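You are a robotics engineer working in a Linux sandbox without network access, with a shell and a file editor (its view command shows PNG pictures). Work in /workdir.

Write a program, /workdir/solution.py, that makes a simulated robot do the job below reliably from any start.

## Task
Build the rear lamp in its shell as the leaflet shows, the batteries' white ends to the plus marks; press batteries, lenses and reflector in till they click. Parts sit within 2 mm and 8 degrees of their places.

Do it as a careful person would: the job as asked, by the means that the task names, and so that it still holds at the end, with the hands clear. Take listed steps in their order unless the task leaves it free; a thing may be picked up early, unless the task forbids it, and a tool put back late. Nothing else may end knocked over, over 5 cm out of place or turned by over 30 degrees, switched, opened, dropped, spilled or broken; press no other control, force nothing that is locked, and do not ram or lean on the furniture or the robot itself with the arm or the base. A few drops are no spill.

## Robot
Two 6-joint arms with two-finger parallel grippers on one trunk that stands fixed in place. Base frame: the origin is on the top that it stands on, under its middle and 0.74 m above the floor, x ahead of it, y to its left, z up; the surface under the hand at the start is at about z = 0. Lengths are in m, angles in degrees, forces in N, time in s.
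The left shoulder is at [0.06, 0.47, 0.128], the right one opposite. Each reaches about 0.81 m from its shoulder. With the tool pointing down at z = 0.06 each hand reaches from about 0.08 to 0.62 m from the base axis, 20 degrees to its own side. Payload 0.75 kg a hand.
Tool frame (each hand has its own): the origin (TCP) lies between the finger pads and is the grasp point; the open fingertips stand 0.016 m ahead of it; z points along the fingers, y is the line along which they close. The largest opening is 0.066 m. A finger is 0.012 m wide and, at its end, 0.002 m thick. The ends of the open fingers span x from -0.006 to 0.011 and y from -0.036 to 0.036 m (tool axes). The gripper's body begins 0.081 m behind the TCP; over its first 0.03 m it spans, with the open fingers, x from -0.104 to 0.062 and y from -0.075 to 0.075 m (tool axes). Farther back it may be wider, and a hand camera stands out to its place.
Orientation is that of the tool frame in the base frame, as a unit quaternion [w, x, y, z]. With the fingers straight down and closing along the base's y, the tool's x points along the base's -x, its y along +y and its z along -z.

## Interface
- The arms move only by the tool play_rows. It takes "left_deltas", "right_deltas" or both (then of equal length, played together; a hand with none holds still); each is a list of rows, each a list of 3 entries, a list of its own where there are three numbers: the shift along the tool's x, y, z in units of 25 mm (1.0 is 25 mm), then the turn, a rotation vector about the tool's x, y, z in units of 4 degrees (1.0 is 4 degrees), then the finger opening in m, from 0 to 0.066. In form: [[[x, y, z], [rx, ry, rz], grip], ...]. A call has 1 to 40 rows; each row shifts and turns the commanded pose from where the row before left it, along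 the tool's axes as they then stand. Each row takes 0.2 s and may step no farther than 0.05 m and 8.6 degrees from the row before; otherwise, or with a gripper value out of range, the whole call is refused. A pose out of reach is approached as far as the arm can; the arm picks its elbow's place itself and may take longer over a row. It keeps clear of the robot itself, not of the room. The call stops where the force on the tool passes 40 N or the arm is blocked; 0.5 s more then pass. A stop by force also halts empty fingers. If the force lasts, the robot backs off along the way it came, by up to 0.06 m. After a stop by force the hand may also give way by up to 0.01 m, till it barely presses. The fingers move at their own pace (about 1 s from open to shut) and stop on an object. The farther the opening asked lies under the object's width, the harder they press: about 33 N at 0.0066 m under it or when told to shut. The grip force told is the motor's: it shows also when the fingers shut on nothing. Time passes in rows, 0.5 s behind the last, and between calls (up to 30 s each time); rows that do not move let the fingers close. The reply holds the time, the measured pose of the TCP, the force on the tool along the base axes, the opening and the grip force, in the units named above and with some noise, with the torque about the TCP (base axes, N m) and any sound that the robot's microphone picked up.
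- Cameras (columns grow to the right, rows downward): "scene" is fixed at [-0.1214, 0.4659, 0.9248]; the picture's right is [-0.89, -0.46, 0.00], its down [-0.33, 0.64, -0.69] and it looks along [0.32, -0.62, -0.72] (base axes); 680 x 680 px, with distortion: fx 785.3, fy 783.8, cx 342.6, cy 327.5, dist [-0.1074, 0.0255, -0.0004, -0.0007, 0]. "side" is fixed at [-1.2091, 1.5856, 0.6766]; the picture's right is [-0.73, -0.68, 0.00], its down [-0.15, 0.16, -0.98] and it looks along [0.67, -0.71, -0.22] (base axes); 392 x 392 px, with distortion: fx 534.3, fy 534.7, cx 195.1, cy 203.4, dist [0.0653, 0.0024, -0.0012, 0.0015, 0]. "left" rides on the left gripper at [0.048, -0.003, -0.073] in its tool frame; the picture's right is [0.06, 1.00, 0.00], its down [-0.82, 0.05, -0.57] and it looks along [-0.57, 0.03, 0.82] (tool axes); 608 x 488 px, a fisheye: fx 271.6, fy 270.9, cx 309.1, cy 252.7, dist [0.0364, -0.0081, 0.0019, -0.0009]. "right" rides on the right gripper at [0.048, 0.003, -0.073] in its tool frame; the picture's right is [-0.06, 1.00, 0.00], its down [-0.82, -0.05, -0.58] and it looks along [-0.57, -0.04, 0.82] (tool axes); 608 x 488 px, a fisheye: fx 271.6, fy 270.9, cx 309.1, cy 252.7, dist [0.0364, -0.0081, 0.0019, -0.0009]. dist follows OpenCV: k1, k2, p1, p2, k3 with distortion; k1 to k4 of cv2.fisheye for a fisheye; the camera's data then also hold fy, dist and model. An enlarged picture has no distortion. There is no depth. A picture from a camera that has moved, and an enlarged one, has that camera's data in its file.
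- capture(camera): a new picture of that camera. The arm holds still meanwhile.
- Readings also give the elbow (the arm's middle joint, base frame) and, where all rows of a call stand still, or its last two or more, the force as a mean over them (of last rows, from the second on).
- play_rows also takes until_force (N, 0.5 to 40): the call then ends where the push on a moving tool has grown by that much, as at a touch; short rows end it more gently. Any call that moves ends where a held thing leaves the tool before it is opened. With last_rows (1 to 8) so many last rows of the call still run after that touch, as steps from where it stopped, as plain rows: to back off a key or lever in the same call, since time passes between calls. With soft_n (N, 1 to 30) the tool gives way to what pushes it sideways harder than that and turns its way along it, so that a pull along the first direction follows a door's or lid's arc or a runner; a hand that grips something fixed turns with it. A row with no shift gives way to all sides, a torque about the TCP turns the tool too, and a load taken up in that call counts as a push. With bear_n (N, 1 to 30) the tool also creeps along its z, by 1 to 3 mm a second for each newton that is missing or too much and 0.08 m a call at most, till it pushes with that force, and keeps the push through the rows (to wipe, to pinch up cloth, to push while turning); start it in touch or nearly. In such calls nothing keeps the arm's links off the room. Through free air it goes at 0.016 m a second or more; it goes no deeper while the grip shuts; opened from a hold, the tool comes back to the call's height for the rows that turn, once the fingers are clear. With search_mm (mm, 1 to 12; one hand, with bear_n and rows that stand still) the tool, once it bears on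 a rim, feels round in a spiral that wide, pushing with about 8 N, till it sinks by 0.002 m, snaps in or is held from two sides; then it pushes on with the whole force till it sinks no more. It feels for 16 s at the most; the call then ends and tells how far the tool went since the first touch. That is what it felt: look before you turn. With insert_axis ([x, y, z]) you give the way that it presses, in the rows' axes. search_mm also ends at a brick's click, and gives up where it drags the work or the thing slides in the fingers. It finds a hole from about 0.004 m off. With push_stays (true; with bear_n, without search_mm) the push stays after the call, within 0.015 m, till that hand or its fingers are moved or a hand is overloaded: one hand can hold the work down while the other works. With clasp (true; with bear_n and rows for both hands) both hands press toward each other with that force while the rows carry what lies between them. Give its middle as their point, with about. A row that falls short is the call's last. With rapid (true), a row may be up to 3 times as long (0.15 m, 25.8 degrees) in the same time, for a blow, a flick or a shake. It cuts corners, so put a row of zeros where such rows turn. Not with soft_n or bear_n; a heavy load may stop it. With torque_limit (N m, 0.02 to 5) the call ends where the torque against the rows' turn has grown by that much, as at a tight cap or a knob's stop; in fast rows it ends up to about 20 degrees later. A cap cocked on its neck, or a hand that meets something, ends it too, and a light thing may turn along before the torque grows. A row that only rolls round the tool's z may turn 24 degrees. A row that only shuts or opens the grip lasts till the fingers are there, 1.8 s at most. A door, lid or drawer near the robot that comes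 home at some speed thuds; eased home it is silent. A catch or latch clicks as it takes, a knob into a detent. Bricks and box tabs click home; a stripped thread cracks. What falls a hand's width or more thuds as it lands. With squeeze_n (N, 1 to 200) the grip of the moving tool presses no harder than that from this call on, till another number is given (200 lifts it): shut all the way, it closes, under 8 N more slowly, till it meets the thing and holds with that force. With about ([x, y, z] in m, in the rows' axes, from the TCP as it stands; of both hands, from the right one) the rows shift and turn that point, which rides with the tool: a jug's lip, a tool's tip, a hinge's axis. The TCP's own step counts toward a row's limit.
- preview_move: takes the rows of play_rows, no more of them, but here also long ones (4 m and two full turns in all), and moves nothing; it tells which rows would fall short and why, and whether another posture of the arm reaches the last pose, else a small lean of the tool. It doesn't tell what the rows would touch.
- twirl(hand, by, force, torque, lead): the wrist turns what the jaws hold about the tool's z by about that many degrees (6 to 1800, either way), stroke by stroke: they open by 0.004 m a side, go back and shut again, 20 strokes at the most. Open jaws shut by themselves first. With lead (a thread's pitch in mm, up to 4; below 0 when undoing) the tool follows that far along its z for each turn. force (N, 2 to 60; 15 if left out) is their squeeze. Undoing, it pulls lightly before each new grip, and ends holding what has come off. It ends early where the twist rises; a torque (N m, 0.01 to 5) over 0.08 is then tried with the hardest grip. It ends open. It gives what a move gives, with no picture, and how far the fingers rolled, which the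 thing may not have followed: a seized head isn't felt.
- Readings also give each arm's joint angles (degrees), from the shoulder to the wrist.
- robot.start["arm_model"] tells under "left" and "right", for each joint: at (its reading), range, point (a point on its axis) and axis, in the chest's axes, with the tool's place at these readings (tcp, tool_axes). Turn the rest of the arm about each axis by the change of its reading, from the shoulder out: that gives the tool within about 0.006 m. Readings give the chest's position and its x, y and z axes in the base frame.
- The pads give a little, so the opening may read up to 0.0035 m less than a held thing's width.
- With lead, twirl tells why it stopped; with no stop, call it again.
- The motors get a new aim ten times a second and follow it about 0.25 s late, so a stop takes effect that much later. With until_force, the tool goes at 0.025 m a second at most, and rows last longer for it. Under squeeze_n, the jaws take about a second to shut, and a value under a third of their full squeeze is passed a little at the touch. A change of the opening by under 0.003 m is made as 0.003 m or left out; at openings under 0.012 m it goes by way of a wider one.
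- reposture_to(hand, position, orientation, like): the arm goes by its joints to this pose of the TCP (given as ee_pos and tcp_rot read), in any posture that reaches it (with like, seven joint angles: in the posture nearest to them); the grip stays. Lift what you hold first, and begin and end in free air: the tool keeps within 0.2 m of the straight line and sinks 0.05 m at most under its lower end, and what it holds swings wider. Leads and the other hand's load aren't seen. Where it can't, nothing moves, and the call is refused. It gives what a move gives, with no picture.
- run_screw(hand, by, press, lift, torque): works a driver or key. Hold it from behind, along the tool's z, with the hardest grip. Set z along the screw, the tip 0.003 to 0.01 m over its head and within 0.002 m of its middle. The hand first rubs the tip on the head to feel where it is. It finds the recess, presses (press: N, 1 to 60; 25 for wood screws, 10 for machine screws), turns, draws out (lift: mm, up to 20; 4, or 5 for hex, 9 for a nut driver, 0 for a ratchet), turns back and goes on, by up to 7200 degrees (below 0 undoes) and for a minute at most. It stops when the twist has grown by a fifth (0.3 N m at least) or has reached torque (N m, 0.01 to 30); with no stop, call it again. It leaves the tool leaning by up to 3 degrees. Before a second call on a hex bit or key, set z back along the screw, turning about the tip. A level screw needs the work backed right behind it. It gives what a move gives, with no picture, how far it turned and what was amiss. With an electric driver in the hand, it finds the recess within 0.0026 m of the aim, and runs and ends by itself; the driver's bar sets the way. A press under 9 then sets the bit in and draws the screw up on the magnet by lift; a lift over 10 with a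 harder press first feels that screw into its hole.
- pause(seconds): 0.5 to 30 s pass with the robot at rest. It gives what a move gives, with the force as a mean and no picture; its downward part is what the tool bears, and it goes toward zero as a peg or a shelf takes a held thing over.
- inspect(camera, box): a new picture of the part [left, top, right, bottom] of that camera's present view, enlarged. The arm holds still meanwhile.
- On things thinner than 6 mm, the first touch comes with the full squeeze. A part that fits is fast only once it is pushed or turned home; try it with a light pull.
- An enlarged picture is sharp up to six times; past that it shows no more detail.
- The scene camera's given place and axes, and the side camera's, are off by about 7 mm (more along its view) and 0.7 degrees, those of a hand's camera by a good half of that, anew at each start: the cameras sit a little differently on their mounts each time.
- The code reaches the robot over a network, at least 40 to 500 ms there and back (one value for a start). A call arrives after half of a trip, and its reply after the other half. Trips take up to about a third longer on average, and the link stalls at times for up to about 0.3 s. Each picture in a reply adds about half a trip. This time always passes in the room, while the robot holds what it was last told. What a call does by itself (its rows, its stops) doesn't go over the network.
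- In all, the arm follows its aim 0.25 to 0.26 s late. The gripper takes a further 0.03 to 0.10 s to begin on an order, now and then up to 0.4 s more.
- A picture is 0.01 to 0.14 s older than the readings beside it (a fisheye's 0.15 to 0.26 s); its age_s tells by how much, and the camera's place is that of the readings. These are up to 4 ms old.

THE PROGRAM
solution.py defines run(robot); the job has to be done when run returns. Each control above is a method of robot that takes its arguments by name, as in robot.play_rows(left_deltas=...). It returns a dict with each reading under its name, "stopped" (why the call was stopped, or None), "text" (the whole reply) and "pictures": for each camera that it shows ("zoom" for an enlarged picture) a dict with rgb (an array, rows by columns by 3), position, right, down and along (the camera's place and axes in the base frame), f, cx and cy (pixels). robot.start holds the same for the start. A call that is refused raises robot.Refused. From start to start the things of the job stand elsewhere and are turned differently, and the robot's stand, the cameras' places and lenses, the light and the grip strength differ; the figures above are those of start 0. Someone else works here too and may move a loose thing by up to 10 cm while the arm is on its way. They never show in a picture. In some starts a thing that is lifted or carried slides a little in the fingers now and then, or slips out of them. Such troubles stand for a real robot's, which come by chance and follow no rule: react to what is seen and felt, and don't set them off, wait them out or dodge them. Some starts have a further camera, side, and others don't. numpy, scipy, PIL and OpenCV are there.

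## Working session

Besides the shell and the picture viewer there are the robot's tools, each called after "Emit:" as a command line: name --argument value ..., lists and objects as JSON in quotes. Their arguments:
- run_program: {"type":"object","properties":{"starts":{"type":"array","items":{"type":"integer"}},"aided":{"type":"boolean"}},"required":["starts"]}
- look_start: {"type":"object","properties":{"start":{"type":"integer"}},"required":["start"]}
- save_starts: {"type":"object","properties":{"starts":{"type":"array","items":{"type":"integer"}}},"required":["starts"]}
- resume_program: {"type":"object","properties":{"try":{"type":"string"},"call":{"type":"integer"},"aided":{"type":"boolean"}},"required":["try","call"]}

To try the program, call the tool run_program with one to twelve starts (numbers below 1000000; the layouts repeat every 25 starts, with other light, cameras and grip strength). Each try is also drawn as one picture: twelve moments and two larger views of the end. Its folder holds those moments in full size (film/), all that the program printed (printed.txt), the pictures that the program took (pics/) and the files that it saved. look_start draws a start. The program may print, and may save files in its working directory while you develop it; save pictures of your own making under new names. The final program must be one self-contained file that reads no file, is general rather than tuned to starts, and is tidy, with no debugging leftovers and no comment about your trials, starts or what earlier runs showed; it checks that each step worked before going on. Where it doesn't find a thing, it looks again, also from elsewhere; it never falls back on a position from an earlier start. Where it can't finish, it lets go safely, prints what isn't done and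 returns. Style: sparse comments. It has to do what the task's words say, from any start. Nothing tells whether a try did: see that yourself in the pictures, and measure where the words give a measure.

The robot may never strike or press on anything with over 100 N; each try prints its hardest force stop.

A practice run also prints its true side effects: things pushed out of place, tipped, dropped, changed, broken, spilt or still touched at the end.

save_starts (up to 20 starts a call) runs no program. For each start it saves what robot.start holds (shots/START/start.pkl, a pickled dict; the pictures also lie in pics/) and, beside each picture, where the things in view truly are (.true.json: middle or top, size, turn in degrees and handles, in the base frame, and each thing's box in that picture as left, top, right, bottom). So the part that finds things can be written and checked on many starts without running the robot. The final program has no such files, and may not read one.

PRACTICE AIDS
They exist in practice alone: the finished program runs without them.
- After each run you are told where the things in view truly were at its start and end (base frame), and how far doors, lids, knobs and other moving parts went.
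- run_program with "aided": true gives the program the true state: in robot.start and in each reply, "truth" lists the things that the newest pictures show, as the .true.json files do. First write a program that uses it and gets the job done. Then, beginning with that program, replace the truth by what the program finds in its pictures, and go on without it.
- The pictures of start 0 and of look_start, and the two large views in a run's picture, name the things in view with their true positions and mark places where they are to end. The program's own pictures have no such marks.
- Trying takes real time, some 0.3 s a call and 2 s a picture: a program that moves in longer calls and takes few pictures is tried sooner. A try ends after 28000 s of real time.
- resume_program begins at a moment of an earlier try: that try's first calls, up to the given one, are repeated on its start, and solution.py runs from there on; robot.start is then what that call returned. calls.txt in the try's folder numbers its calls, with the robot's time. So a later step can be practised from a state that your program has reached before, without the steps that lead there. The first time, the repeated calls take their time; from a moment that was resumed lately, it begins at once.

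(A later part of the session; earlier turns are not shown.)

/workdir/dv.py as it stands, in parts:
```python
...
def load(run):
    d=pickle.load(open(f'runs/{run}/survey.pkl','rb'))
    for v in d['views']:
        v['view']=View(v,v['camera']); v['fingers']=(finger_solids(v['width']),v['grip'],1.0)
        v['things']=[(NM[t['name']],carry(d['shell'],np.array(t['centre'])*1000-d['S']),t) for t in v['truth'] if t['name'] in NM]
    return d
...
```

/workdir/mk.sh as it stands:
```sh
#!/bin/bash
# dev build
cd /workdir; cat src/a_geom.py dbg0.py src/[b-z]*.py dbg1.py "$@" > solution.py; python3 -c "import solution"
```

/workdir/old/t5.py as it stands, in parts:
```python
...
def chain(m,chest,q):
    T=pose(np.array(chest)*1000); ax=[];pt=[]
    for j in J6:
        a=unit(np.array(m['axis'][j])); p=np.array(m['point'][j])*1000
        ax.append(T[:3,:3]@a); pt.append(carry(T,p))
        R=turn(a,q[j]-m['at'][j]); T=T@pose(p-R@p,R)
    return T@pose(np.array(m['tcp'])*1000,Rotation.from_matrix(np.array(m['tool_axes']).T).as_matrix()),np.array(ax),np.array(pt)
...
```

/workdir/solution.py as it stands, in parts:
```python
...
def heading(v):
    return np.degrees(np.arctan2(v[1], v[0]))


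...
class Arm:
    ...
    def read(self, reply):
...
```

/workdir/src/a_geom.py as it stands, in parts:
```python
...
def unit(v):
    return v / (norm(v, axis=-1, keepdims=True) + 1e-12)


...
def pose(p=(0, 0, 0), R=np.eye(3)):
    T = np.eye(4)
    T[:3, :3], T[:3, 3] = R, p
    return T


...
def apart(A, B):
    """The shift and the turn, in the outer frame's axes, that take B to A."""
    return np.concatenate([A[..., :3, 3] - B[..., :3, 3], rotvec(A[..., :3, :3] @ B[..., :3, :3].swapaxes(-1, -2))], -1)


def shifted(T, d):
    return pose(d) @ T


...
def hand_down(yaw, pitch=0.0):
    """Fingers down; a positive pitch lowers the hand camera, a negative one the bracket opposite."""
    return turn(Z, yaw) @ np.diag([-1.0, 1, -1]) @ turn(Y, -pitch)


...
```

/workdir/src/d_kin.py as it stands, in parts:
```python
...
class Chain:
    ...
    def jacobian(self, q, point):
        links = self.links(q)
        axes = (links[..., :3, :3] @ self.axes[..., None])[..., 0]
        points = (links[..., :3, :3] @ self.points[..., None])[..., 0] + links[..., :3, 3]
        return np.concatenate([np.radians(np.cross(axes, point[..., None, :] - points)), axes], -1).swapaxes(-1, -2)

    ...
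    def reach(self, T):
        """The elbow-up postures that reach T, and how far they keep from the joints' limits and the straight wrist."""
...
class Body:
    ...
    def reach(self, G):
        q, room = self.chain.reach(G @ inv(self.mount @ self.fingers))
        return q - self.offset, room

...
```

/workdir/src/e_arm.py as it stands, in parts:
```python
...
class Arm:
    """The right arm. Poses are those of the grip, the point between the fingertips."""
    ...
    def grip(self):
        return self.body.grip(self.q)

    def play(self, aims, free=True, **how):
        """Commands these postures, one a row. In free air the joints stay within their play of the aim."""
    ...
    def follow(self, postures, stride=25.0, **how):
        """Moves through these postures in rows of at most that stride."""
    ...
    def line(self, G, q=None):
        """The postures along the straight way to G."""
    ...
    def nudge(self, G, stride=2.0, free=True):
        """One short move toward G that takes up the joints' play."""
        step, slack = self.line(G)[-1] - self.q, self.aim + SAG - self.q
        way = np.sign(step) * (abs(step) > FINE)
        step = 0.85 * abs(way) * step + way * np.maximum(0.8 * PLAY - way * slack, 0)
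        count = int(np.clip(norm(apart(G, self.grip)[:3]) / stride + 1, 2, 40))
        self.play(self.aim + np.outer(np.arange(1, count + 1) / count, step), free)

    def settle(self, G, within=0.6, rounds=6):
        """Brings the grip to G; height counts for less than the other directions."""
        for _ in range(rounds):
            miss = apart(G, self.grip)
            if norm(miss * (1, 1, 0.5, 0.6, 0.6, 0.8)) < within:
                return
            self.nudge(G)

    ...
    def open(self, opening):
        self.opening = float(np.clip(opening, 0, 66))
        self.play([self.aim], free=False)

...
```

```bash
cd /workdir && cat x1.py x2.py | cut -c1-200; ls runs | head -40; grep -l "PLAY\|kin" u*.py | head -20
```

```text
import pickle
def gaze(point, dist, yaw, pitch, gam=8):
    R = hand_down(yaw, pitch)
    return pose(point - R @ (CAMERA + dist * np.array([-np.sin(np.radians(gam)), 0, np.cos(np.radians(gam))])), R)
def run(robot):
    a = Arm(robot); B = a.body; sh = shell_shape(); T = robot.start['truth']; log = []
    def go(G):
        q, room = B.reach(G)
        if room < 3: return False
        pts = carry(G, [(-130, 0, -166), (-108, 0, -127), (62, 0, -97), (0, 75, -110), (0, -75, -110)])
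        if (pts[:, 0] - 0.5 * pts[:, 2]).max() > 470 or pts[:, 2].min() < 35 or norm(pts[:, :2] - (60, -470), axis=1).min() < 110: return False
        up = B.reach(shifted(G, Z * max(0, 80 - G[2, 3])))[0]
        path = a.line(shifted(a.grip, Z * max(0.1, 80 - a.grip[2, 3])))
        path += list(np.linspace(path[-1], up, 20)[1:]) + [q]
        st = a.follow(path)
        if st: print('stopped', st)
        log.append(('go', q, a.q, a.aim)); return True
    B.shell = B.first_shell = pose((330, -210, 4))
    for i, (yaw, pitch) in enumerate([(0, 10), (0, -15), (-60, 20), (-100, 0), (50, 25), (90, -15), (140, 10), (190, 0)]):
        if not go(gaze(B.shell[:3, 3], 170, yaw, pitch)): print('skip', yaw); continue
        v = a.look(carry(B.shell, [(x, y, 5) for x in (-45, 45) for y in (-84, 84)]))
        g = inv(v.camera) @ B.shell
        f = fit(sh, v, g, (7, 7, 5, 3, 3, 3) if i < 3 else (3, 3, 3, 1.5, 1.5, 1.5), [(finger_solids(66), B.fingers, 2)], 3000)
        print(i, round(f.score, 2), untwist(inv(g) @ f.T).round(1))
        if f.score > 0.5: B.learn(a.q, f.T)
    views = []
    rng = np.random.default_rng(1)
    names = [('circuit board', 55), ('lamp lens', 62), ('reflector', 62), ('side lens', 28), ('battery', 28), ('mirror cup', 16), ('lamp button', 16)]
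    for name, r in names:
        c = [t for t in T if t['name'] == name]
        if not c: continue
        t = min(c, key=lambda t: np.hypot(t['centre'][0] - 0.3, t['centre'][1] + 0.25))
        p = carry(B.shell, 1000 * np.array(t['centre']) - (330, -210, 4))
        for yaw, pitch in [(-90, 10), (-30, 35), (20, 0), (70, 40), (120, 15), (180, 35)]:
            if go(gaze(p, 150 if r > 30 else 125, yaw, pitch)):
                v = a.look(around(p, r + 3)); views.append((t, p, a.q, v.camera, dict(rgb=v.rgb, f=v.f, cx=v.centre[0], cy=v.centre[1])))
    G = pose(carry(B.shell, (13, 0, 45)), hand_down(90)); go(G)
    for k in range(14):
        G2 = G @ twist(rng.normal(size=6) * [1, 1, 1, .2, .2, .3]); n = 0; tr = []
        while n < 8:
            q0, a0 = a.q, a.aim
            ok = a.settle(G2, 0.25, 1); tr.append(round(norm(apart(G2, a.grip)[:3]), 2)); n += 1
            if ok: break
            log.append(('fine', a.line(G2)[-1], q0, a0, a.q, a.aim))
        print(tr)
    pickle.dump((views, log, B.offset, B.mount, B.shell), open('parts.pkl', 'wb'))

import pickle
def run(robot):
    a = Arm(robot); B = a.body; log = []
    G = pose((343, -210, 60), hand_down(90)); q, room = B.reach(G)
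    a.follow(list(np.linspace(a.q, q, 20)[1:]))
    def rec(n): log.append((n, a.reply['time_s'], a.q.copy(), a.aim.copy(), np.array(a.reply['right_joint angles'])[a.chain.used]))
    def step(d, n=2): a.play(a.aim + np.outer(np.arange(1, n + 1) / n, np.ones(6) * d), free=False); rec(f'step{d}/{n}')
    def pause(t=0.5): a.take(robot.pause(seconds=t)); rec(f'pause{t}')
    def zero(n=1): a.play([a.aim] * n, free=False); rec(f'zero{n}')
    rec('go'); step(2.0); pause(2)
    for i in range(8): step(0.001 * (-1) ** i, 1)
    for i in range(8): step(0.02 * (-1) ** i, 1)
    for i in range(8): a.play([a.aim + 3 * np.eye(6)[5]], free=False); rec('J6 3')
    for i in range(8): a.play([a.aim + 1 * np.eye(6)[0]], free=False); rec('J1 1')
    for i in range(16): a.play([a.aim + 0.05 * np.eye(6)[0]], free=False); rec('J1 .05')
    for i in range(14): a.play([a.aim + 0.08 * np.eye(6)[4]], free=False); rec('J5 .08')
    print(a.reply['text'], list(a.reply))
    pickle.dump(log, open('fr.pkl', 'wb'))
002_start0
003_start0
004_start0
004_start1
004_start2
005_start0
005_start1
005_start2
006_start0
006_start2
007_start2
008_start2
009_start0
009_start1
009_start2
010_start0
011_start0
012_start2
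013_start2
014_start0
014_start2
015_start0
015_start2
015_start5
015_start7
016_start5
017_start5
018_start0
018_start12
018_start13
018_start14
018_start3
018_start5
018_start8
018_start9
019_start0
019_start1
019_start3
019_start5
020_start5
u19.py
u22.py
u27.py
u29.py
u30.py
u31.py
u32.py
u6.py
```

```bash
cd /workdir && cat > x6.py <<'E'

def run(robot):
    import pickle
    a = Arm(robot); B = a.body; log = []
    G = pose((344, -210, 70), hand_down(90)); q, room = B.reach(G)
    a.follow(list(np.linspace(a.q, q, 20)[1:]))
    def rec(n, rep): log.append((n, rep, apart(a.grip, G), a.q.copy(), a.aim.copy()))
    def top():
        a.follow(a.line(shifted(G, 16 * Z)), 5); a.settle(shifted(G, 13 * Z), 1.0)
    def along(d, rows):
        now = a.grip
        step = a.line(shifted(now, -d * Z))[-1] - a.q
        a.play(a.aim + np.outer(np.arange(1, rows + 1) / rows, step), False)
    for rep in range(6):
        top()
        for k in range(7):
            a.nudge(shifted(G, Z * (apart(a.grip, G)[2] - 2.5)), 1.0, False); rec('nudge2.5', rep)
        top()
        for k in range(2): a.nudge(shifted(G, Z * (apart(a.grip, G)[2] - 2.5)), 1.0, False)
        rec('open2', rep)
        for k in range(7): along(2, 2); rec('open2', rep)
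        top()
        for k in range(2): a.nudge(shifted(G, Z * (apart(a.grip, G)[2] - 2.5)), 1.0, False)
        rec('open7slow', rep)
        for k in range(3): along(7, 14); rec('open7slow', rep)
        top()
        for k in range(2): a.nudge(shifted(G, Z * (apart(a.grip, G)[2] - 2.5)), 1.0, False)
        rec('open7fast', rep)
        for k in range(3): along(7, 2); rec('open7fast', rep)
        for k in range(4): a.play([a.aim], False); rec('zero', rep)
    pickle.dump(log, open('desc.pkl', 'wb'))
E
./mk.sh x6.py
```

```text
(no output)
```

Emit:
run_program --starts '[0]' --aided true

```text
start 0: the program ran to its end; ended at 454 s after 258 calls; force stops 0; side effects: none; picture: runs/022_start0/film.png
truly, at the start (base frame, m): circuit board middle [0.253, -0.012, 0.013], turned -26.0 degrees; mirror cup middle [0.438, -0.322, 0.009], turned 26.0 degrees; mirror cup middle [0.179, -0.326, 0.005], turned 88.0 degrees; lamp button middle [0.076, -0.182, 0.006], turned -29.0 degrees; battery middle [0.219, -0.313, 0.009], turned -84.0 degrees; side lens middle [0.474, -0.04, 0.006], turned 0.0 degrees; battery middle [0.353, -0.329, 0.009], turned -89.0 degrees; side lens middle [0.297, -0.357, 0.007], turned -84.0 degrees; lamp lens middle [0.385, -0.08, 0.015], turned -17.0 degrees; reflector middle [0.146, -0.24, 0.011], turned -67.0 degrees; new jockey wheel middle [0.238, 0.355, 0.015], turned -90.0 degrees; lamp shell middle [0.33, -0.21, 0.012], turned -90.0 degrees; cage plate middle [0.44, 0.222, 0.014], turned -90.0 degrees; new jockey wheel middle [0.238, 0.27, 0.015], turned -90.0 degrees; leaflet middle [0.629, 0.25, 0.133], turned -90.0 degrees; folded orange t-shirt middle [0.122, -0.713, 0.052], turned -180.0 degrees
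truly, at the end (base frame, m): circuit board middle [0.253, -0.012, 0.013], turned -26.0 degrees; mirror cup middle [0.438, -0.322, 0.009], turned 26.0 degrees; mirror cup middle [0.179, -0.326, 0.005], turned 88.0 degrees; lamp button middle [0.076, -0.182, 0.006], turned -29.0 degrees; battery middle [0.219, -0.313, 0.009], turned -84.0 degrees; side lens middle [0.474, -0.04, 0.006], turned 0.0 degrees; battery middle [0.353, -0.329, 0.009], turned -89.0 degrees; side lens middle [0.297, -0.357, 0.007], turned -84.0 degrees; lamp lens middle [0.385, -0.08, 0.015], turned -17.0 degrees; reflector middle [0.146, -0.24, 0.011], turned -67.0 degrees; lamp shell middle [0.33, -0.21, 0.012], turned -90.0 degrees; leaflet middle [0.619, -0.235, 0.133], turned -94.0 degrees; new jockey wheel middle [0.238, 0.355, 0.015], turned -90.0 degrees; worn jockey wheel middle [0.47, 0.053, 0.003], turned -90.0 degrees; scrap tray middle [0.295, 0.082, 0.011], turned -90.0 degrees; cage plate middle [0.44, 0.222, 0.014], turned -90.0 degrees
```

```bash
cd /workdir && cat > u33.py <<'E'
import pickle,numpy as np,sys
np.set_printoptions(precision=2,suppress=True,linewidth=220)
L=pickle.load(open(sys.argv[1]+'/desc.pkl','rb'))
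for n in dict.fromkeys(l[0] for l in L):
    print(n)
    for rep in range(4):
        print('  ',' '.join(f'({l[2][0]:5.2f} {l[2][1]:5.2f} {l[2][2]:5.1f})' for l in L if l[0]==n and l[1]==rep))
    E=np.array([l[2][:2] for l in L if l[0]==n]); print('   rms',np.sqrt((E**2).mean(0)),'max',abs(E).max(0))
for l in [l for l in L if l[0]=='open2' and l[1]<2]: print(l[3],l[4]-l[3])
E
python3 u33.py runs/022_start0
```

```text
nudge2.5
   (-0.68 -0.34  10.3) (-0.11 -0.18   8.2) ( 0.33 -0.16   6.6) ( 0.52  0.03   4.6) ( 0.01 -0.41   1.6) ( 0.20 -0.41  -1.1) ( 0.37 -0.34  -3.7)
   ( 1.03  0.54  11.1) ( 0.24 -0.36   8.1) ( 0.65 -0.04   6.1) ( 1.05  0.46   4.3) ( 0.95  1.29   1.9) (-0.08  1.46  -0.1) ( 0.42  0.24  -2.4)
   ( 0.22  0.41  12.1) ( 0.72  0.60  11.3) ( 0.54  0.71   9.6) (-0.27 -0.01   7.1) (-0.10 -0.03   5.4) ( 0.42  0.07   2.6) ( 0.32 -0.44   0.6)
   ( 0.24  0.45  11.4) ( 0.76  1.06   9.3) ( 0.64  0.85   7.1) ( 0.23  0.15   5.9) ( 0.32  0.14   3.1) ( 0.42 -0.20   0.1) ( 0.87  0.34  -2.3)
   rms [0.6  0.52] max [1.21 1.46]
open2
   (-0.12  0.42   9.8) (-0.17  0.16   8.2) ( 0.47  0.70   7.5) ( 0.56  0.79   5.2) ( 0.66  0.98   3.0) (-0.27 -0.12   0.5) ( 0.67  0.80  -0.9) ( 0.56  0.69  -3.0)
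   ( 0.77  1.84  13.0) ( 0.26  1.02  11.4) ( 0.35  0.84   9.4) ( 0.47  1.10   8.1) ( 0.28  1.20   5.7) ( 0.37  0.80   3.3) ( 0.07  0.89   0.7) ( 0.68  1.40  -1.2)
   (-0.32 -0.62   9.9) (-0.21 -0.12   7.8) ( 0.08 -0.02   5.2) (-0.02 -0.12   4.0) (-0.31 -0.31   2.1) (-0.43 -0.43  -0.1) (-0.21 -0.50  -1.6) (-0.27 -0.41  -3.9)
   ( 1.48  0.61  11.8) ( 1.72  0.66  10.1) ( 2.00  0.94   7.8) ( 2.41  1.15   5.5) ( 2.32  0.66   3.8) ( 1.90  0.61   1.2) ( 1.93  0.63  -0.4) ( 2.23  0.83  -2.8)
   rms [0.91 0.71] max [2.41 1.84]
open7slow
   ( 2.09  0.91   9.5) ( 2.22  1.17   3.8) ( 1.94  1.26  -4.0) ( 2.32  1.56 -10.3)
   ( 0.59  0.62  12.6) ( 1.54  1.66   6.0) ( 1.24  1.34  -1.2) ( 1.52  1.34  -7.8)
   ( 1.37 -0.22   9.6) ( 0.88  0.49   3.7) ( 0.70  0.30  -3.8) ( 0.52  0.50 -10.4)
   (-0.23  0.43   9.0) (-0.77 -0.11   0.9) (-0.22  0.44  -5.1) (-0.33  0.43 -12.5)
   rms [1.25 0.79] max [2.32 1.66]
open7fast
   ( 0.50  0.54  11.0) ( 0.37  0.42   4.1) ( 0.11 -0.04  -3.2) ( 0.10  0.04  -9.3)
   (-0.28 -0.42   8.7) (-0.28 -0.42   2.4) ( 0.12 -0.22  -4.8) ( 0.74  0.41 -11.6)
   ( 0.53  0.18  10.7) ( 1.00  0.65   3.2) ( 0.90  0.46  -3.8) ( 0.90  0.27 -10.3)
   (-0.11  0.18   7.3) (-0.56  0.01   2.5) (-0.13  0.14  -4.9) (-0.43  0.16 -12.8)
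   rms [0.46 0.32] max [1.   0.65]
zero
   (-0.02 -0.07  -9.6) (-0.13 -0.27  -9.8) (-0.13 -0.28 -10.0) (-0.13 -0.38 -10.2)
   ( 0.62  0.30 -11.9) ( 0.41 -0.02 -12.4) ( 0.31 -0.12 -12.6) ( 0.20 -0.23 -12.9)
   ( 0.80  0.16 -10.6) ( 0.81  0.14 -10.9) ( 0.70  0.03 -11.1) ( 0.59 -0.08 -11.4)
   (-0.54  0.00 -13.1) (-0.24  0.01 -13.3) (-0.36 -0.19 -13.5) (-0.49 -0.27 -13.8)
   rms [0.44 0.32] max [0.81 0.79]
[ 42.9   10.24 102.77   0.1   67.1  -47.29] [ 0.22 -0.19  0.37  0.17 -0.08  0.41]
[ 42.9   10.45 102.8    0.05  67.06 -47.31] [ 0.22 -0.26  0.54  0.22 -0.39  0.43]
[ 42.89  10.56 102.8    0.05  66.81 -47.31] [ 0.23 -0.22  0.75  0.22 -0.5   0.43]
[ 42.89  10.74 103.02   0.05  66.39 -47.31] [ 0.23 -0.25  0.74  0.22 -0.43  0.43]
[ 42.9   11.   103.12   0.05  66.12 -47.31] [ 0.22 -0.35  0.84  0.21 -0.52  0.43]
[ 42.87  11.01 103.63   0.07  65.69 -47.32] [ 0.25 -0.21  0.53  0.2  -0.44  0.44]
[ 42.89  11.22 103.62   0.05  65.31 -47.31] [ 0.23 -0.27  0.74  0.22 -0.41  0.43]
[ 42.89  11.34 103.89   0.05  64.89 -47.31] [ 0.23 -0.23  0.67  0.22 -0.34  0.43]
[ 42.9    9.9  102.59   0.21  67.02 -47.4 ] [ 0.17 -0.08  0.61  0.04  0.09  0.14]
[ 42.89   9.94 102.86   0.17  66.84 -47.4 ] [ 0.19  0.02  0.55  0.09 -0.08  0.14]
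[ 42.85  10.04 103.14   0.19  66.41 -47.41] [ 0.22  0.07  0.49  0.07 -0.    0.15]
[ 42.91  10.2  103.19   0.11  66.23 -47.38] [ 0.17  0.06  0.65  0.14 -0.18  0.12]
[ 42.93  10.39 103.42   0.13  65.84 -47.38] [ 0.15  0.02  0.62  0.13 -0.15  0.12]
[ 42.89  10.55 103.69   0.1   65.43 -47.39] [ 0.19  0.01  0.55  0.15 -0.09  0.13]
[ 42.92  10.71 104.01   0.12  64.92 -47.38] [0.16 0.   0.43 0.14 0.06 0.12]
[ 42.92  10.99 104.01   0.12  64.64 -47.38] [ 0.16 -0.12  0.63  0.14 -0.01  0.12]
```

```bash
cd /workdir && cat > u34.py <<'E'
import re,glob,sys
name=sys.argv[1]
for f in sorted(sum([glob.glob(f'runs/{r}*/log.txt') for r in sys.argv[2:]],[])):
    on=False; line=''
    for l in open(f):
        t=l[4:]
        if ' cost ' in t:
            on=t.startswith(name)
            if on: line+='\n  '+l[:3]
        if not on: continue
        v=[float(x) for x in re.findall(r'-?\d+\.?\d*(?:e-?\d+)?',t)]
        if t.startswith('    low') and v[0]<11: line+=f' {v[0]:.1f}({v[1]:.1f},{v[2]:.1f}'+(f',F{v[8]:.0f}' if v[8]>6 else '')+')'
        elif t.startswith('  engaged'): line+=' e%.1f'%max(v[:3])
        elif t.startswith('  shell'): line+=' S'
        elif 'snap' in t: line+=' SNAP'
        elif 'pop' in t: line+=' POP'
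        elif t.startswith('  fitted'): on=False; line+=f' fit{v[3]:.1f}'
    print(f.split('/')[1],line[:900])
E
python3 u34.py "lamp lens" 019 021
```

```text
019_start0 
   79 S S 10.0(-0.6,-0.3) 9.4(-0.1,0.3) 9.4(-0.1,0.3) 6.5(-0.0,-0.5) 5.4(-0.2,-0.7) 2.2(-0.3,-0.8) 0.6(-0.7,-0.2) e4.7 S 9.7(-0.2,1.1) 7.5(-0.2,0.9) 10.6(0.0,1.7) 9.4(0.4,1.7) 6.8(0.6,0.2) 6.8(0.6,0.2) 6.3(0.1,0.8) 5.0(0.4,1.1,F6) 4.3(0.4,1.1,F7) 2.9(0.4,0.8,F7) 2.9(0.6,0.9,F6) 2.9(0.8,1.0,F9) 3.0(1.0,1.1) 2.7(0.9,1.2,F10) 2.9(0.8,1.0) 2.8(0.6,0.7,F6) 2.7(0.6,0.7,F9) e7.9 S 8.7(-0.2,-0.2) 8.7(-0.2,-0.2) 7.6(1.3,1.2) 7.1(1.3,1.6,F7) 6.5(1.3,1.5,F9) 6.5(1.2,1.4,F8) 6.6(0.3,0.4,F8) 5.9(-0.4,-1.1) 0.9(-0.8,-0.3) e3.5 S 11.0(2.2,1.2) 8.7(0.6,-0.4) 8.7(0.6,-0.4) 7.8(0.2,0.5) 6.3(0.5,-1.0) 3.7(1.7,0.5) 2.8(1.6,2.0) 2.7(1.6,2.1,F7) 1.8(1.5,1.4,F8) 1.6(1.0,0.8) 1.2(0.9,0.7,F7) e7.0 S 9.9(0.4,0.6) 9.1(1.3,1.1) 10.7(1.3,1.5) 8.4(0.4,0.0) 8.4(0.4,0.0) 6.9(0.0,-0.3) 5.0(-0.2,0.4) 4.7(0.4,0.9,F7) 3.4(0.7,0.9,F9) 3.8(0.7,0.9) 3.5(1.1,1.1,F8) 4.9(-0.2,-0.3) 4.7(0.4,-0.4) 2.5(0.5,-0.4) 2.2(1.1,-0.1) 0.4
019_start1 
   79 S S 9.7(0.8,0.0) 7.2(-0.5,0.4) 7.2(-0.5,0.4) 5.5(-0.3,0.3) 2.1(-0.2,0.2) 0.4(-0.2,0.4) e1.6 0.4(0.0,0.0) 0.0(0.2,0.1,F9) -0.2(0.2,0.4,F13) -0.4(0.4,0.5,F16) -0.6(0.5,0.6,F21) -0.7(0.5,0.7,F23) -0.8(0.5,0.7,F28) SNAP -1.6(0.1,0.2,F27) S fit0.8
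019_start3 
  103 S S 9.4(0.7,-0.1) 9.4(0.7,-0.1) 5.9(1.5,0.1,F7) 5.8(1.5,0.1,F11) 5.8(1.5,0.1,F10) 5.9(1.3,-0.0,F6) 5.6(1.3,0.1,F17) 5.7(1.4,0.1,F11) S 8.8(-0.3,-0.4) 8.8(-0.3,-0.4) 6.1(0.0,-0.1) 4.9(-0.1,-0.4) 3.0(0.4,0.1) 1.0(-0.4,-0.1) e1.6 1.0(0.0,0.0) -0.3(0.2,-0.0,F8) -0.8(0.6,0.2,F15) -1.1(1.2,0.1,F19) -1.1(1.2,0.1,F18) SNAP -1.8(1.0,0.1,F19) S fit0.3
019_start5 
   92 S S 10.6(1.6,0.7) 7.7(-0.3,-0.6) 7.7(-0.3,-0.6) 5.0(-0.7,-0.4) 3.1(-0.3,-0.4) 1.4(0.1,0.4,F8) e0.3 1.4(0.0,0.0,F8) 1.2(0.0,0.1,F12) 1.1(0.1,0.1,F16) 0.9(0.0,0.1,F17) 0.9(0.0,0.1,F21) 0.9(0.0,0.1,F25) SNAP -0.1(-0.7,-0.3,F28) S fit0.6
021_start0 
   78 S S 10.5(0.2,0.0) 9.4(-0.2,-0.8) 7.4(-0.5,-0.2) 7.4(-0.5,-0.2) 5.4(-0.2,-0.1) 3.1(-0.4,0.1) 1.8(-0.1,0.4) 1.0(0.2,0.6,F7) e1.6 1.0(0.0,0.0,F7) 0.5(0.1,-0.0,F12) 0.2(-0.0,-0.0,F17) 0.2(-0.0,0.0,F15) 0.1(-0.1,0.0,F19) -0.2(-0.1,0.0,F22) -0.3(-0.2,-0.1,F26) SNAP -1.4(-0.4,-0.4,F34) S fit0.6
021_start2 
   77 S S 10.0(0.6,0.0) 8.7(0.4,-0.6) 8.7(0.4,-0.6) 8.5(0.6,-0.3,F8) 8.1(0.6,-0.7) 7.8(0.8,-0.7,F11) 7.8(0.9,-0.6,F11) 8.0(0.9,-0.6) 7.8(0.9,-0.5,F12) S 10.5(1.0,0.8) 9.1(0.9,0.4) 10.6(0.7,1.1) 9.1(0.9,0.6) 10.1(-0.0,0.5) 9.6(0.1,0.4) 8.0(0.5,0.5) 8.0(0.5,0.5) 6.4(0.5,0.5,F7) 3.3(-0.4,0.1) 1.6(-0.5,0.2) 1.2(-0.4,0.3) e0.3 1.2(0.0,0.0) 0.8(0.1,0.1,F10) 0.5(0.2,0.1,F12) -0.1(0.9,-0.1,F18) SNAP -0.9(1.0,-0.3,F19) POP S fit1.6
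021_start4 
021_start5 
   87 S S 10.5(0.9,0.5) 8.4(-0.6,-0.5) 8.4(-0.6,-0.5) 6.5(-0.6,-0.5) 4.7(-0.5,0.3) 1.5(0.8,0.3) 0.3(0.9,0.8,F9) e0.4 0.3(0.0,0.0,F9) 0.2(0.0,0.2,F11) 0.2(0.0,0.5,F13) 0.2(0.0,0.5,F17) 0.1(-0.2,0.7,F18) 0.1(-0.2,0.8,F23) 0.0(-0.2,0.8,F26) -0.1(-0.2,0.8,F27) SNAP -0.8(-0.5,0.7,F32) S fit0.6
021_start6 
   83 S S 9.4(0.1,-1.2) 9.2(-0.8,-0.3) 9.2(-0.8,-0.3) 6.1(-0.2,-0.2) 5.2(0.5,0.9) 3.7(0.6,0.9) 1.8(0.4,0.0) 0.5(0.3,0.1) e1.7 0.5(0.0,0.0) 0.2(0.5,0.4,F11) -0.2(0.4,0.4,F12) -0.5(0.4,0.4,F18) -0.6(0.4,0.6,F18) -0.7(0.4,0.7,F22) SNAP -1.6(0.4,0.9,F24) S fit0.7
021_start7 
   78 S S 9.3(0.4,-0.1) 9.3(0.4,-0.1) 7.7(0.2,-0.0) 6.9(0.3,-0.1,F9) 6.7(0.2,-0.1,F9) 6.7(0.2,-0.1,F8) 6.7(0.2,-0.1,F9) S 8.3(-0.4,-0.0) 8.3(-0.4,-0.0) 7.4(-0.6,-0.0) 5.9(-0.7,0.5) 5.2(0.3,0.8,F12) 6.1(-0.4,0.7) 5.5(0.6,0.6) 5.4(0.9,0.5,F10) 5.5(1.0,0.6) 5.5(0.9,0.6,F9) 5.8(0.3,0.4) 5.5(0.1,0.5) 5.2(1.3,0.4,F12) S 9.7(-1.1,1.2) 8.7(0.8,0.8) 8.4(-0.8,-0.2) 8.4(-0.8,-0.2) 8.1(0.0,1.4) 7.0(-0.2,1.0,F7) 6.4(-0.1,0.9,F13) 3.8(-0.8,-1.0) 2.6(-0.2,-0.3) 0.5(-0.4,0.5) e0.5 0.5(0.0,0.0) 0.1(0.1,0.0,F12) 0.0(0.0,-0.0,F18) -0.1(0.1,-0.2,F19) -0.1(0.2,-0.1,F19) -0.2(0.2,-0.1,F26) -0.3(0.2,-0.1,F28) S fit2.1
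021_start8 
   81 S S 8.8(-0.7,0.2) 8.8(-0.7,0.2) 5.6(-0.7,-0.1) 3.1(0.2,-0.7) 1.4(0.2,-0.2) e0.9 1.4(0.0,0.0) 1.1(0.0,0.3,F9) 0.9(0.2,0.5,F15) 0.6(0.1,0.8,F18) 0.4(-0.1,1.2,F18) 0.3(-0.0,1.2,F19) SNAP -0.6(-0.1,0.9,F23) S fit0.6
021_start9 
   80 S S 9.0(-0.7,1.5) 10.4(0.3,0.5) 8.9(0.6,1.5) 10.7(-0.2,-0.7) 9.3(-0.6,0.5) 9.3(-0.6,0.5) 7.5(-0.6,0.5) 5.5(0.3,0.3) 3.2(0.6,0.5) 1.1(0.1,0.2) e0.6 1.1(0.0,0.0) 0.8(0.1,0.0,F9) 0.5(0.2,-0.2,F14) 0.3(0.2,-0.1,F17) SNAP -0.6(0.2,-0.1,F18) S fit0.5
```

```bash
cd /workdir && python3 u34.py "reflector" 019 021 | cut -c1-600;
```

```text
019_start0 
  103 S S 10.4(-0.7,0.1) 8.9(1.2,1.4) 8.8(0.3,0.8) 8.8(0.3,0.8) 7.8(0.4,0.6) 6.8(0.5,0.3,F9) 6.8(0.6,0.4) 6.9(1.2,1.1,F13) 7.1(0.1,0.3) 6.6(-0.5,0.8) 4.2(-0.1,0.1,F8) 4.1(-0.1,-0.0,F8) e7.0 S 10.9(0.8,1.8) 10.1(0.7,1.7,F7) 10.1(0.6,1.2) 9.9(0.5,0.9,F10) 8.8(-0.8,-0.6) 10.6(0.0,1.1,F6) 9.7(0.6,1.3,F8) 9.8(0.5,1.3) 9.7(0.6,1.3,F8) 9.9(0.2,0.7) 9.6(0.2,0.6,F7) 9.6(0.2,0.6,F7) 9.5(0.3,0.7,F12) 9.4(-1.6,-1.6) 9.6(0.5,0.6) 9.6(0.5,0.7) 9.5(0.6,0.9) 8.3(0.5,0.5) 8.3(0.5,0.5) 7.5(0.8,0.7) 6.0(0.6,0.1,F8) 4.5(0.7,-0.6) 3.7(1.0,-0.8,F11) 3.6(1.0,-0.9) 3.5(1.0,-1.0,F8) 3.4(1.0,-1.1) 3.2(1.1,-1.1,F10) e8.
019_start1 
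   88 S S 10.8(0.1,-0.7) 8.4(0.2,-0.6) 8.4(0.2,-0.6) 6.2(0.6,-0.0) 3.5(0.3,0.0) 2.7(0.5,0.6,F9) e1.7 2.7(0.0,0.0,F9) S fit2.4
019_start3 
  114 S S 10.9(1.4,0.9) 9.4(1.4,0.9) 8.2(0.6,0.3,F6) 8.2(0.6,0.3,F6) 8.1(0.5,0.2,F10) 8.1(0.6,0.3) 7.9(0.5,0.4,F6) 6.3(0.7,0.7,F7) 5.5(0.5,0.4) 4.5(0.1,0.2,F12) 4.8(0.1,0.2) 4.7(0.1,0.1) 4.5(0.1,0.2,F16) e11.1 S 9.4(0.5,0.8) 8.8(0.5,0.4) 8.8(0.5,0.4) 8.3(0.4,0.2) 7.2(-0.0,-0.0,F6) 5.2(0.1,-0.6,F10) 5.4(0.8,0.1) 5.2(1.0,0.5,F12) 5.4(1.0,0.6) 5.3(0.9,0.6,F9) 5.3(0.2,0.3) 5.2(0.4,0.4,F7) S 10.3(0.5,1.0) 8.6(0.2,0.1) 8.6(0.2,0.1) 5.9(-0.2,-0.5) 3.9(-0.3,-0.8) 3.4(0.0,-0.5,F9) 3.6(0.4,-0.1) 3.6(0.5,0.3) 3.8(0.3,0.2) 3.8(0.3,0.3) 3.4(0.3,0.2) 3.2(0.4,0.3,F8) e0.7 3.2(0.0,0.0,F8) S fit1.9
019_start5 
  101 S S 10.6(1.6,-0.7) 9.8(1.8,-0.9,F9) 9.9(-0.7,0.2) 9.1(0.7,1.7) 10.7(0.0,-0.1) 8.6(0.3,0.5) 8.6(0.3,0.5) 7.3(0.5,0.2,F9) 7.2(0.5,0.1,F8) 7.2(-0.3,-0.5) 7.2(-0.3,-0.5,F9) 7.2(-0.3,-0.3) 7.2(0.1,0.1,F11) S 10.1(0.8,-0.2) 9.7(0.8,-0.1,F8) 7.3(-1.5,-0.3) 10.1(0.4,0.8) 9.8(0.4,0.7,F6) 8.7(0.4,0.4,F9) 8.7(0.4,0.4,F9) 8.7(0.4,0.3,F8) 7.9(-1.2,-1.2) 5.9(-1.2,-1.6) 3.9(-0.2,-0.7) 2.8(-0.2,-0.6,F7) e2.2 2.8(0.0,0.0,F7) S fit2.1
021_start0 
   87 S S 9.3(-0.4,0.1) 9.3(-0.4,0.1) 6.9(0.2,-0.3) 4.2(0.1,-0.1) 2.4(0.1,0.4) e0.4 2.4(0.0,0.0) S fit2.7
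021_start2 
   88 S S 10.9(0.0,0.7) 9.1(-0.8,-0.2) 9.1(-0.8,-0.2) 5.7(0.1,-0.7) 4.5(0.6,0.6) 2.4(0.4,0.3) e0.8 2.4(0.0,0.0) S fit2.0
021_start4 
021_start5 
   96 S S 8.6(-0.0,-0.9) 10.2(1.1,0.3) 10.1(1.1,0.2) 9.8(0.9,0.1,F11) 9.8(1.0,-0.0,F7) 7.3(-2.0,-1.5) 10.6(1.1,0.4) 9.6(0.7,0.0) 9.6(0.7,0.0,F7) 9.6(0.3,-0.3) 9.5(0.3,-0.3,F10) 9.5(0.3,-0.3,F10) 9.5(0.4,-0.3,F10) 9.5(0.4,-0.3,F10) 9.5(0.4,-0.2,F10) 9.5(0.4,-0.2,F10) 9.5(0.3,-0.2,F10) S 9.7(1.2,-0.9) 6.7(0.9,-0.8) 10.1(0.5,-1.1) 8.2(0.6,-0.9) 10.5(0.0,-0.0) 8.3(0.4,-0.3) 8.3(0.4,-0.3) 6.2(0.4,-0.5) 3.6(0.2,-0.5) 2.5(0.1,-0.5) e1.7 2.5(0.0,0.0) S fit2.2
021_start6 
   92 S S 9.2(-0.5,0.4) 9.2(-0.5,0.4) 6.4(0.9,0.5) 4.0(0.1,-0.3) 2.4(-0.3,-0.6) e0.7 2.4(0.0,0.0) S fit2.3
021_start7 
   93 S S 10.1(-0.2,0.3) 9.0(-0.2,0.2) 9.0(-0.2,0.2) 7.9(0.1,0.4) 7.4(0.5,0.3,F8) 5.6(-0.9,-1.2) 3.0(-0.9,-1.3) e1.3 3.0(0.0,0.0) S fit2.6
021_start8 
   90 S S 10.5(-1.0,-1.2) 8.1(0.3,0.0) 8.1(0.3,0.0) 5.6(0.3,0.1) 3.0(-0.0,-0.3) e0.3 3.0(0.0,0.0) S fit2.3
021_start9 
   89 S S 9.6(0.5,0.3) 7.2(-0.1,0.2) 7.2(-0.1,0.2) 5.5(-0.1,-0.3) 3.7(-0.0,0.3,F6) 1.8(-0.4,0.3) e0.5 1.8(0.0,0.0) S fit2.0
```

```bash
cd /workdir && cat > u35.py <<'E'
import re,glob,sys,pickle
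from solution import *
for d in sorted(glob.glob('runs/021*')+glob.glob('runs/019*')):
    L=open(d+'/log.txt').read().split('\n')
    for f in sorted(glob.glob(d+'/held*.pkl')):
        h=pickle.load(open(f,'rb'))
        if h['shell'] is None: continue
        n=int(f[-7:-4])
        e=[l for l in L if l.startswith(f'{n:3d}   engaged')]
        print(d[5:],n,h['kind'][:6],'yaw %4.0f'%heading(-h['grip'][:3,0]),'pitch %3.0f'%np.degrees(np.arcsin(-h['grip'][2,0])),'held y %.2f'%h['held'][1,3],e[0][14:] if e else '')
E
python3 u35.py; python3 - <<'E'
import json,glob
f=sorted(glob.glob('/workdir/runs/021_start4/pics/*.json'))[3]; print(open(f).read()[:700])
E
```

```text
021_start0 26 circui yaw   90 pitch   5 held y 0.06 [0.02 0.05 0.59] [-0.26  0.26 -0.05]
021_start0 85 lamp l yaw   90 pitch   0 held y 0.03 [0.76 0.47 1.61] [0.5  0.25 2.06]
021_start0 94 reflec yaw  -90 pitch -11 held y 0.39 [0.15 0.08 0.36] [0.14 0.29 2.78]
021_start2 26 circui yaw  -89 pitch  -6 held y -0.07 [0.42 0.09 0.21] [ 0.58  0.17 -0.35]
021_start2 86 lamp l yaw   91 pitch -16 held y -0.16 [0.27 0.07 0.28] [-0.26  0.33  1.26]
021_start2 95 reflec yaw   90 pitch   1 held y -0.00 [0.08 0.17 0.8 ] [0.47 0.63 2.12]
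021_start4 26 circui yaw  -90 pitch  -1 held y -0.02 [0.18 0.05 0.2 ] [ 0.09 -0.29  1.12]
021_start5 26 circui yaw   90 pitch  -0 held y -0.09 [0.09 0.02 0.2 ] [ 0.44  0.93 -0.14]
021_start5 94 lamp l yaw   90 pitch   1 held y -0.02 [0.36 0.11 0.25] [0.84 0.36 0.79]
021_start5 105 reflec yaw   91 pitch  -3 held y -0.50 [0.19 0.38 1.68] [ 0.17 -0.08  2.88]
021_start6 26 circui yaw   90 pitch  -0 held y -0.08 [0.28 0.06 0.11] [ 0.62  0.04 -0.08]
021_start6 90 lamp l yaw   90 pitch  -0 held y 0.08 [0.07 0.38 1.74] [ 0.55 -0.53  1.71]
021_start6 99 reflec yaw  -90 pitch -15 held y 0.30 [0.64 0.28 0.73] [-0.3  -0.71  2.66]
021_start7 26 circui yaw   90 pitch   0 held y -0.06 [0.2  0.09 0.66] [-0.01  0.71  0.14]
021_start7 89 lamp l yaw   90 pitch  -1 held y 0.11 [0.47 0.16 0.32] [ 0.45 -0.07  1.91]
021_start7 100 reflec yaw   90 pitch  -4 held y -0.15 [0.16 0.28 1.28] [-0.72 -0.74  3.35]
021_start8 26 circui yaw  -89 pitch  -0 held y -0.01 [0.05 0.01 0.19] [-0.32  0.12  0.32]
021_start8 88 lamp l yaw   91 pitch   0 held y -0.14 [0.41 0.26 0.86] [ 0.21 -0.66  2.13]
021_start8 97 reflec yaw  -89 pitch -21 held y -0.13 [0.18 0.08 0.32] [-0.03 -0.39  3.13]
021_start9 26 circui yaw  -90 pitch  11 held y -0.21 [0.09 0.03 0.19] [0.98 0.78 0.57]
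021_start9 87 lamp l yaw   90 pitch -10 held y 0.07 [0.28 0.17 0.6 ] [0.17 0.38 1.3 ]
021_start9 96 reflec yaw   90 pitch  -2 held y -0.07 [0.54 0.13 0.28] [-0.27  0.53  2.61]
{"position": [0.1063, -0.9237, 0.4153], "right": [0.9763, -0.2163, 0.0], "down": [-0.0777, -0.3507, -0.9333], "along": [0.2018, 0.9112, -0.3592], "f": 343.2, "cx": 195.1, "cy": 203.4, "fy": 343.5, "dist": [0.0653, 0.0024, -0.0012, 0.0015, 0], "model": "radial", "age_s": 0.096}
```

```bash
cd /workdir && python3 - <<'E'
import json,glob
f=sorted(glob.glob('/workdir/shots/0/pics/*true.json'))[0]; print(open(f).read()[:900])
E
cat aid.py | head -30; sed -n '1,12p' runs/021_start2/calls.txt; grep -n "lamp lens" runs/021_start2/log.txt | head
```

```text
{"time_s": 0.0, "things": [{"name": "circuit board", "centre": [0.253, -0.012, 0.013], "size": [0.098, 0.017, 0.013], "yaw": -26.0, "tilt": 11, "foot_top_z": [0.0, 0.025]}, {"name": "mirror cup", "centre": [0.438, -0.322, 0.009], "size": [0.014, 0.014, 0.01], "yaw": 26.0, "tilt": 0, "foot_top_z": [0.004, 0.014]}, {"name": "mirror cup", "centre": [0.179, -0.326, 0.005], "size": [0.014, 0.014, 0.01], "yaw": 88.0, "tilt": 0, "foot_top_z": [0.0, 0.01]}, {"name": "lamp button", "centre": [0.076, -0.182, 0.006], "size": [0.012, 0.012, 0.012], "yaw": -29.0, "tilt": 0, "foot_top_z": [0.0, 0.012]}, {"name": "battery", "centre": [0.219, -0.313, 0.009], "size": [0.044, 0.01, 0.01], "yaw": -84.0, "tilt": 0, "foot_top_z": [0.004, 0.014]}, {"name": "side lens", "centre": [0.474, -0.04, 0.006], "size": [0.006, 0.039, 0.022], "yaw": 0.0, "tilt": 79, "foot_top_z": [0.0, 0.013], "box": [1, 194, 18, 215]},

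NM = {'circuit board': BOARD, 'lamp lens': LENS, 'reflector': REFLECTOR, 'side lens': SIDE, 'battery': BATTERY, 'mirror cup': CUP, 'lamp button': BUTTON}
def _survey(self):
    th = self.robot.start['truth']
    S = np.array([t for t in th if t['name'] == 'lamp shell'][0]['centre']) * 1000 - 8 * Z
    if self.body.shell is None:
        self.body.shell = self.body.first_shell = pose(S); return
    import pickle
    views = []
    for i, x in enumerate((120, 280, 440)):
        for y in (-420, -220, -20)[::(-1) ** i]:
            P = np.array([x, y, 5.0])
            self.plan.gaze(P, 290)
            v = self.arm.look(around(P, 135) * (1, 1, 0))
            views.append(dict(rgb=v.rgb, f=v.f, cx=v.centre[0], cy=v.centre[1], camera=v.camera, grip=self.arm.grip, width=self.arm.width, truth=TRUTH['now']))
    pickle.dump(dict(views=views, shell=self.body.shell, S=S), open('survey.pkl', 'wb'))
    for t in th:
        if t['name'] in NM:
            k = NM[t['name']]; R = turn(Z, t['yaw'])
            if k is BATTERY or t['tilt'] > 45 and k is not SIDE: R = R @ turn(Y, 90)
            if k is SIDE: R = R @ turn(Z, 90) @ turn(X, 90)
            self.plan.loose.append(Part(k, self.body.shell @ pose(np.array(t['centre']) * 1000 - S - R @ k.middle, R)))
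def _find(self, kind):
    part = [p for p in self.plan.loose if p.kind is kind][0]
    self.arm.opening = 66
    self.plan.gaze(part.middle, 160 if kind.high[0] > 40 else 135)
    view = self.arm.look(around(part.middle, max(kind.high.max() + 8, 25)))
    out = []
    for yaw in (0,) if kind in (SIDE, CUP, LENS, REFLECTOR) else (0, 180):
        T = pose(part.middle, turn(Z, yaw)) @ pose(-part.middle) @ part.T
1 3.1 s play_rows
2 3.2 s inspect
3 6.2 s play_rows
4 6.3 s inspect
5 8.6 s play_rows
6 8.7 s inspect
7 12.2 s play_rows
8 12.2 s inspect
9 15.1 s play_rows
10 15.2 s inspect
11 21.3 s play_rows
12 21.4 s inspect
13: 18   saw lamp lens [126.45 -48.22  12.17] 0.59
14: 18   saw lamp lens [412.15 -96.73  14.08] 0.13
242: 77 lamp lens [127.09 -47.56  13.06] cost 1.15 tilt 16.21
```

```bash
cd /workdir && cat > x7.py <<'E'

def run(robot):
    import pickle
    a = Arm(robot); B = a.body; log = []
    rng = np.random.default_rng(0)
    G = pose((344, -210, 60), hand_down(90)); q, room = B.reach(G)
    a.follow(list(np.linspace(a.q, q, 20)[1:]))
    def move(d, rows, tag):
        q0 = a.q
        a.play(a.aim + np.outer(np.arange(1, rows + 1) / rows, d), False)
        log.append((tag, d, a.q - q0, a.chain.jacobian(a.q, a.grip[:3, 3])))
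    up = a.line(shifted(a.grip, Z))[-1] - a.q
    side = a.line(shifted(a.grip, unit(np.array([-0.7, 0.7, 0]))))[-1] - a.q
    print(up, side)
    for rep in range(10):
        for sg in (-1, 1):
            d = sg * (np.sign(up) * (abs(up) > 0.01) + np.sign(side) * (abs(up) <= 0.01) * [1, 0, 0, 1, 0, 1]) 
            d[3] = sg
            for k in range(8):
                move(d * np.array([0.1, 0.28, 0.18, 0.12, 0.12, 0.15]), 1, (rep, sg, k))
            move(d * np.array([0.3, 0.6, 0.6, 0.5, 1.0, 0.5]), 2, (rep, sg, 8))
    pickle.dump(log, open('hyst.pkl', 'wb'))
E
./mk.sh x7.py
```

```text
(no output)
```

Emit:
run_program --starts '[0,3]' --aided true

```text
start 0: the program ran to its end; ended at 232 s after 181 calls; force stops 0; side effects: none; picture: runs/023_start0/film.png
truly, at the start (base frame, m): circuit board middle [0.253, -0.012, 0.013], turned -26.0 degrees; mirror cup middle [0.438, -0.322, 0.009], turned 26.0 degrees; mirror cup middle [0.179, -0.326, 0.005], turned 88.0 degrees; lamp button middle [0.076, -0.182, 0.006], turned -29.0 degrees; battery middle [0.219, -0.313, 0.009], turned -84.0 degrees; side lens middle [0.474, -0.04, 0.006], turned 0.0 degrees; battery middle [0.353, -0.329, 0.009], turned -89.0 degrees; side lens middle [0.297, -0.357, 0.007], turned -84.0 degrees; lamp lens middle [0.385, -0.08, 0.015], turned -17.0 degrees; reflector middle [0.146, -0.24, 0.011], turned -67.0 degrees; new jockey wheel middle [0.238, 0.355, 0.015], turned -90.0 degrees; lamp shell middle [0.33, -0.21, 0.012], turned -90.0 degrees; cage plate middle [0.44, 0.222, 0.014], turned -90.0 degrees; new jockey wheel middle [0.238, 0.27, 0.015], turned -90.0 degrees; leaflet middle [0.629, 0.25, 0.133], turned -90.0 degrees; folded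 orange t-shirt middle [0.122, -0.713, 0.052], turned -180.0 degrees
truly, at the end (base frame, m): circuit board middle [0.253, -0.012, 0.013], turned -26.0 degrees; mirror cup middle [0.438, -0.322, 0.009], turned 26.0 degrees; mirror cup middle [0.179, -0.326, 0.005], turned 88.0 degrees; lamp button middle [0.076, -0.182, 0.006], turned -29.0 degrees; battery middle [0.219, -0.313, 0.009], turned -84.0 degrees; side lens middle [0.474, -0.04, 0.006], turned 0.0 degrees; battery middle [0.353, -0.329, 0.009], turned -89.0 degrees; side lens middle [0.297, -0.357, 0.007], turned -84.0 degrees; lamp lens middle [0.385, -0.08, 0.015], turned -17.0 degrees; reflector middle [0.146, -0.24, 0.011], turned -67.0 degrees; lamp shell middle [0.33, -0.21, 0.012], turned -90.0 degrees; leaflet middle [0.619, -0.235, 0.133], turned -94.0 degrees; new jockey wheel middle [0.238, 0.355, 0.015], turned -90.0 degrees; worn jockey wheel middle [0.47, 0.053, 0.003], turned -90.0 degrees; scrap tray middle [0.295, 0.082, 0.011], turned -90.0 degrees; cage plate middle [0.44, 0.222, 0.014], turned -90.0 degrees
[ 0.   -0.09 -0.09  0.    0.18 -0.  ] [ 0.15 -0.01  0.01  0.   -0.    0.15]

start 3: the program ran to its end; ended at 235 s after 181 calls; force stops 0; side effects: none; picture: runs/023_start3/film.png
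truly, at the start (base frame, m): circuit board middle [0.217, -0.177, 0.01], turned 11.0 degrees; mirror cup middle [0.272, -0.503, 0.005], turned -94.0 degrees; mirror cup middle [0.14, -0.242, 0.005], turned 171.0 degrees; lamp button middle [0.176, -0.027, 0.006], turned 91.0 degrees; battery middle [0.218, -0.355, 0.014], turned -90.0 degrees; side lens middle [0.096, -0.131, 0.003], turned -174.0 degrees; battery middle [0.257, -0.247, 0.009], turned -119.0 degrees; side lens middle [0.245, -0.119, 0.007], turned -3.0 degrees; lamp lens middle [0.431, 0.021, 0.016], turned -139.0 degrees; reflector middle [0.38, -0.41, 0.015], turned -63.0 degrees; scrap tray middle [0.295, 0.082, 0.011], turned -90.0 degrees; thumb nut middle [0.277, 0.188, 0.013], turned -90.0 degrees; worn jockey wheel middle [0.47, 0.053, 0.003], turned -90.0 degrees; lamp shell middle [0.33, -0.21, 0.012], turned -90.0 degrees; thumb nut middle [0.222, 0.188, 0.013], turned -90.0 degrees; worn jockey wheel middle [0.47, 0.115, 0.003], turned -90.0 degrees
truly, at the end (base frame, m): circuit board middle [0.217, -0.177, 0.01], turned 11.0 degrees; mirror cup middle [0.272, -0.503, 0.005], turned -94.0 degrees; mirror cup middle [0.14, -0.242, 0.005], turned 171.0 degrees; lamp button middle [0.176, -0.027, 0.006], turned 91.0 degrees; battery middle [0.218, -0.355, 0.014], turned -90.0 degrees; side lens middle [0.096, -0.131, 0.003], turned -174.0 degrees; battery middle [0.257, -0.247, 0.009], turned -119.0 degrees; side lens middle [0.245, -0.119, 0.007], turned -3.0 degrees; lamp lens middle [0.431, 0.021, 0.016], turned -139.0 degrees; reflector middle [0.38, -0.41, 0.015], turned -63.0 degrees; lamp shell middle [0.33, -0.21, 0.012], turned -90.0 degrees; scrap tray middle [0.295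, 0.082, 0.011], turned -90.0 degrees; leaflet middle [0.605, -0.224, 0.133], turned -87.0 degrees; thumb nut middle [0.277, 0.188, 0.013], turned -90.0 degrees; worn jockey wheel middle [0.47, 0.053, 0.003], turned -90.0 degrees; thumb nut middle [0.222, 0.188, 0.013], turned -90.0 degrees
[ 0.   -0.09 -0.09  0.    0.18 -0.  ] [ 0.15 -0.01  0.01  0.   -0.    0.15]
```

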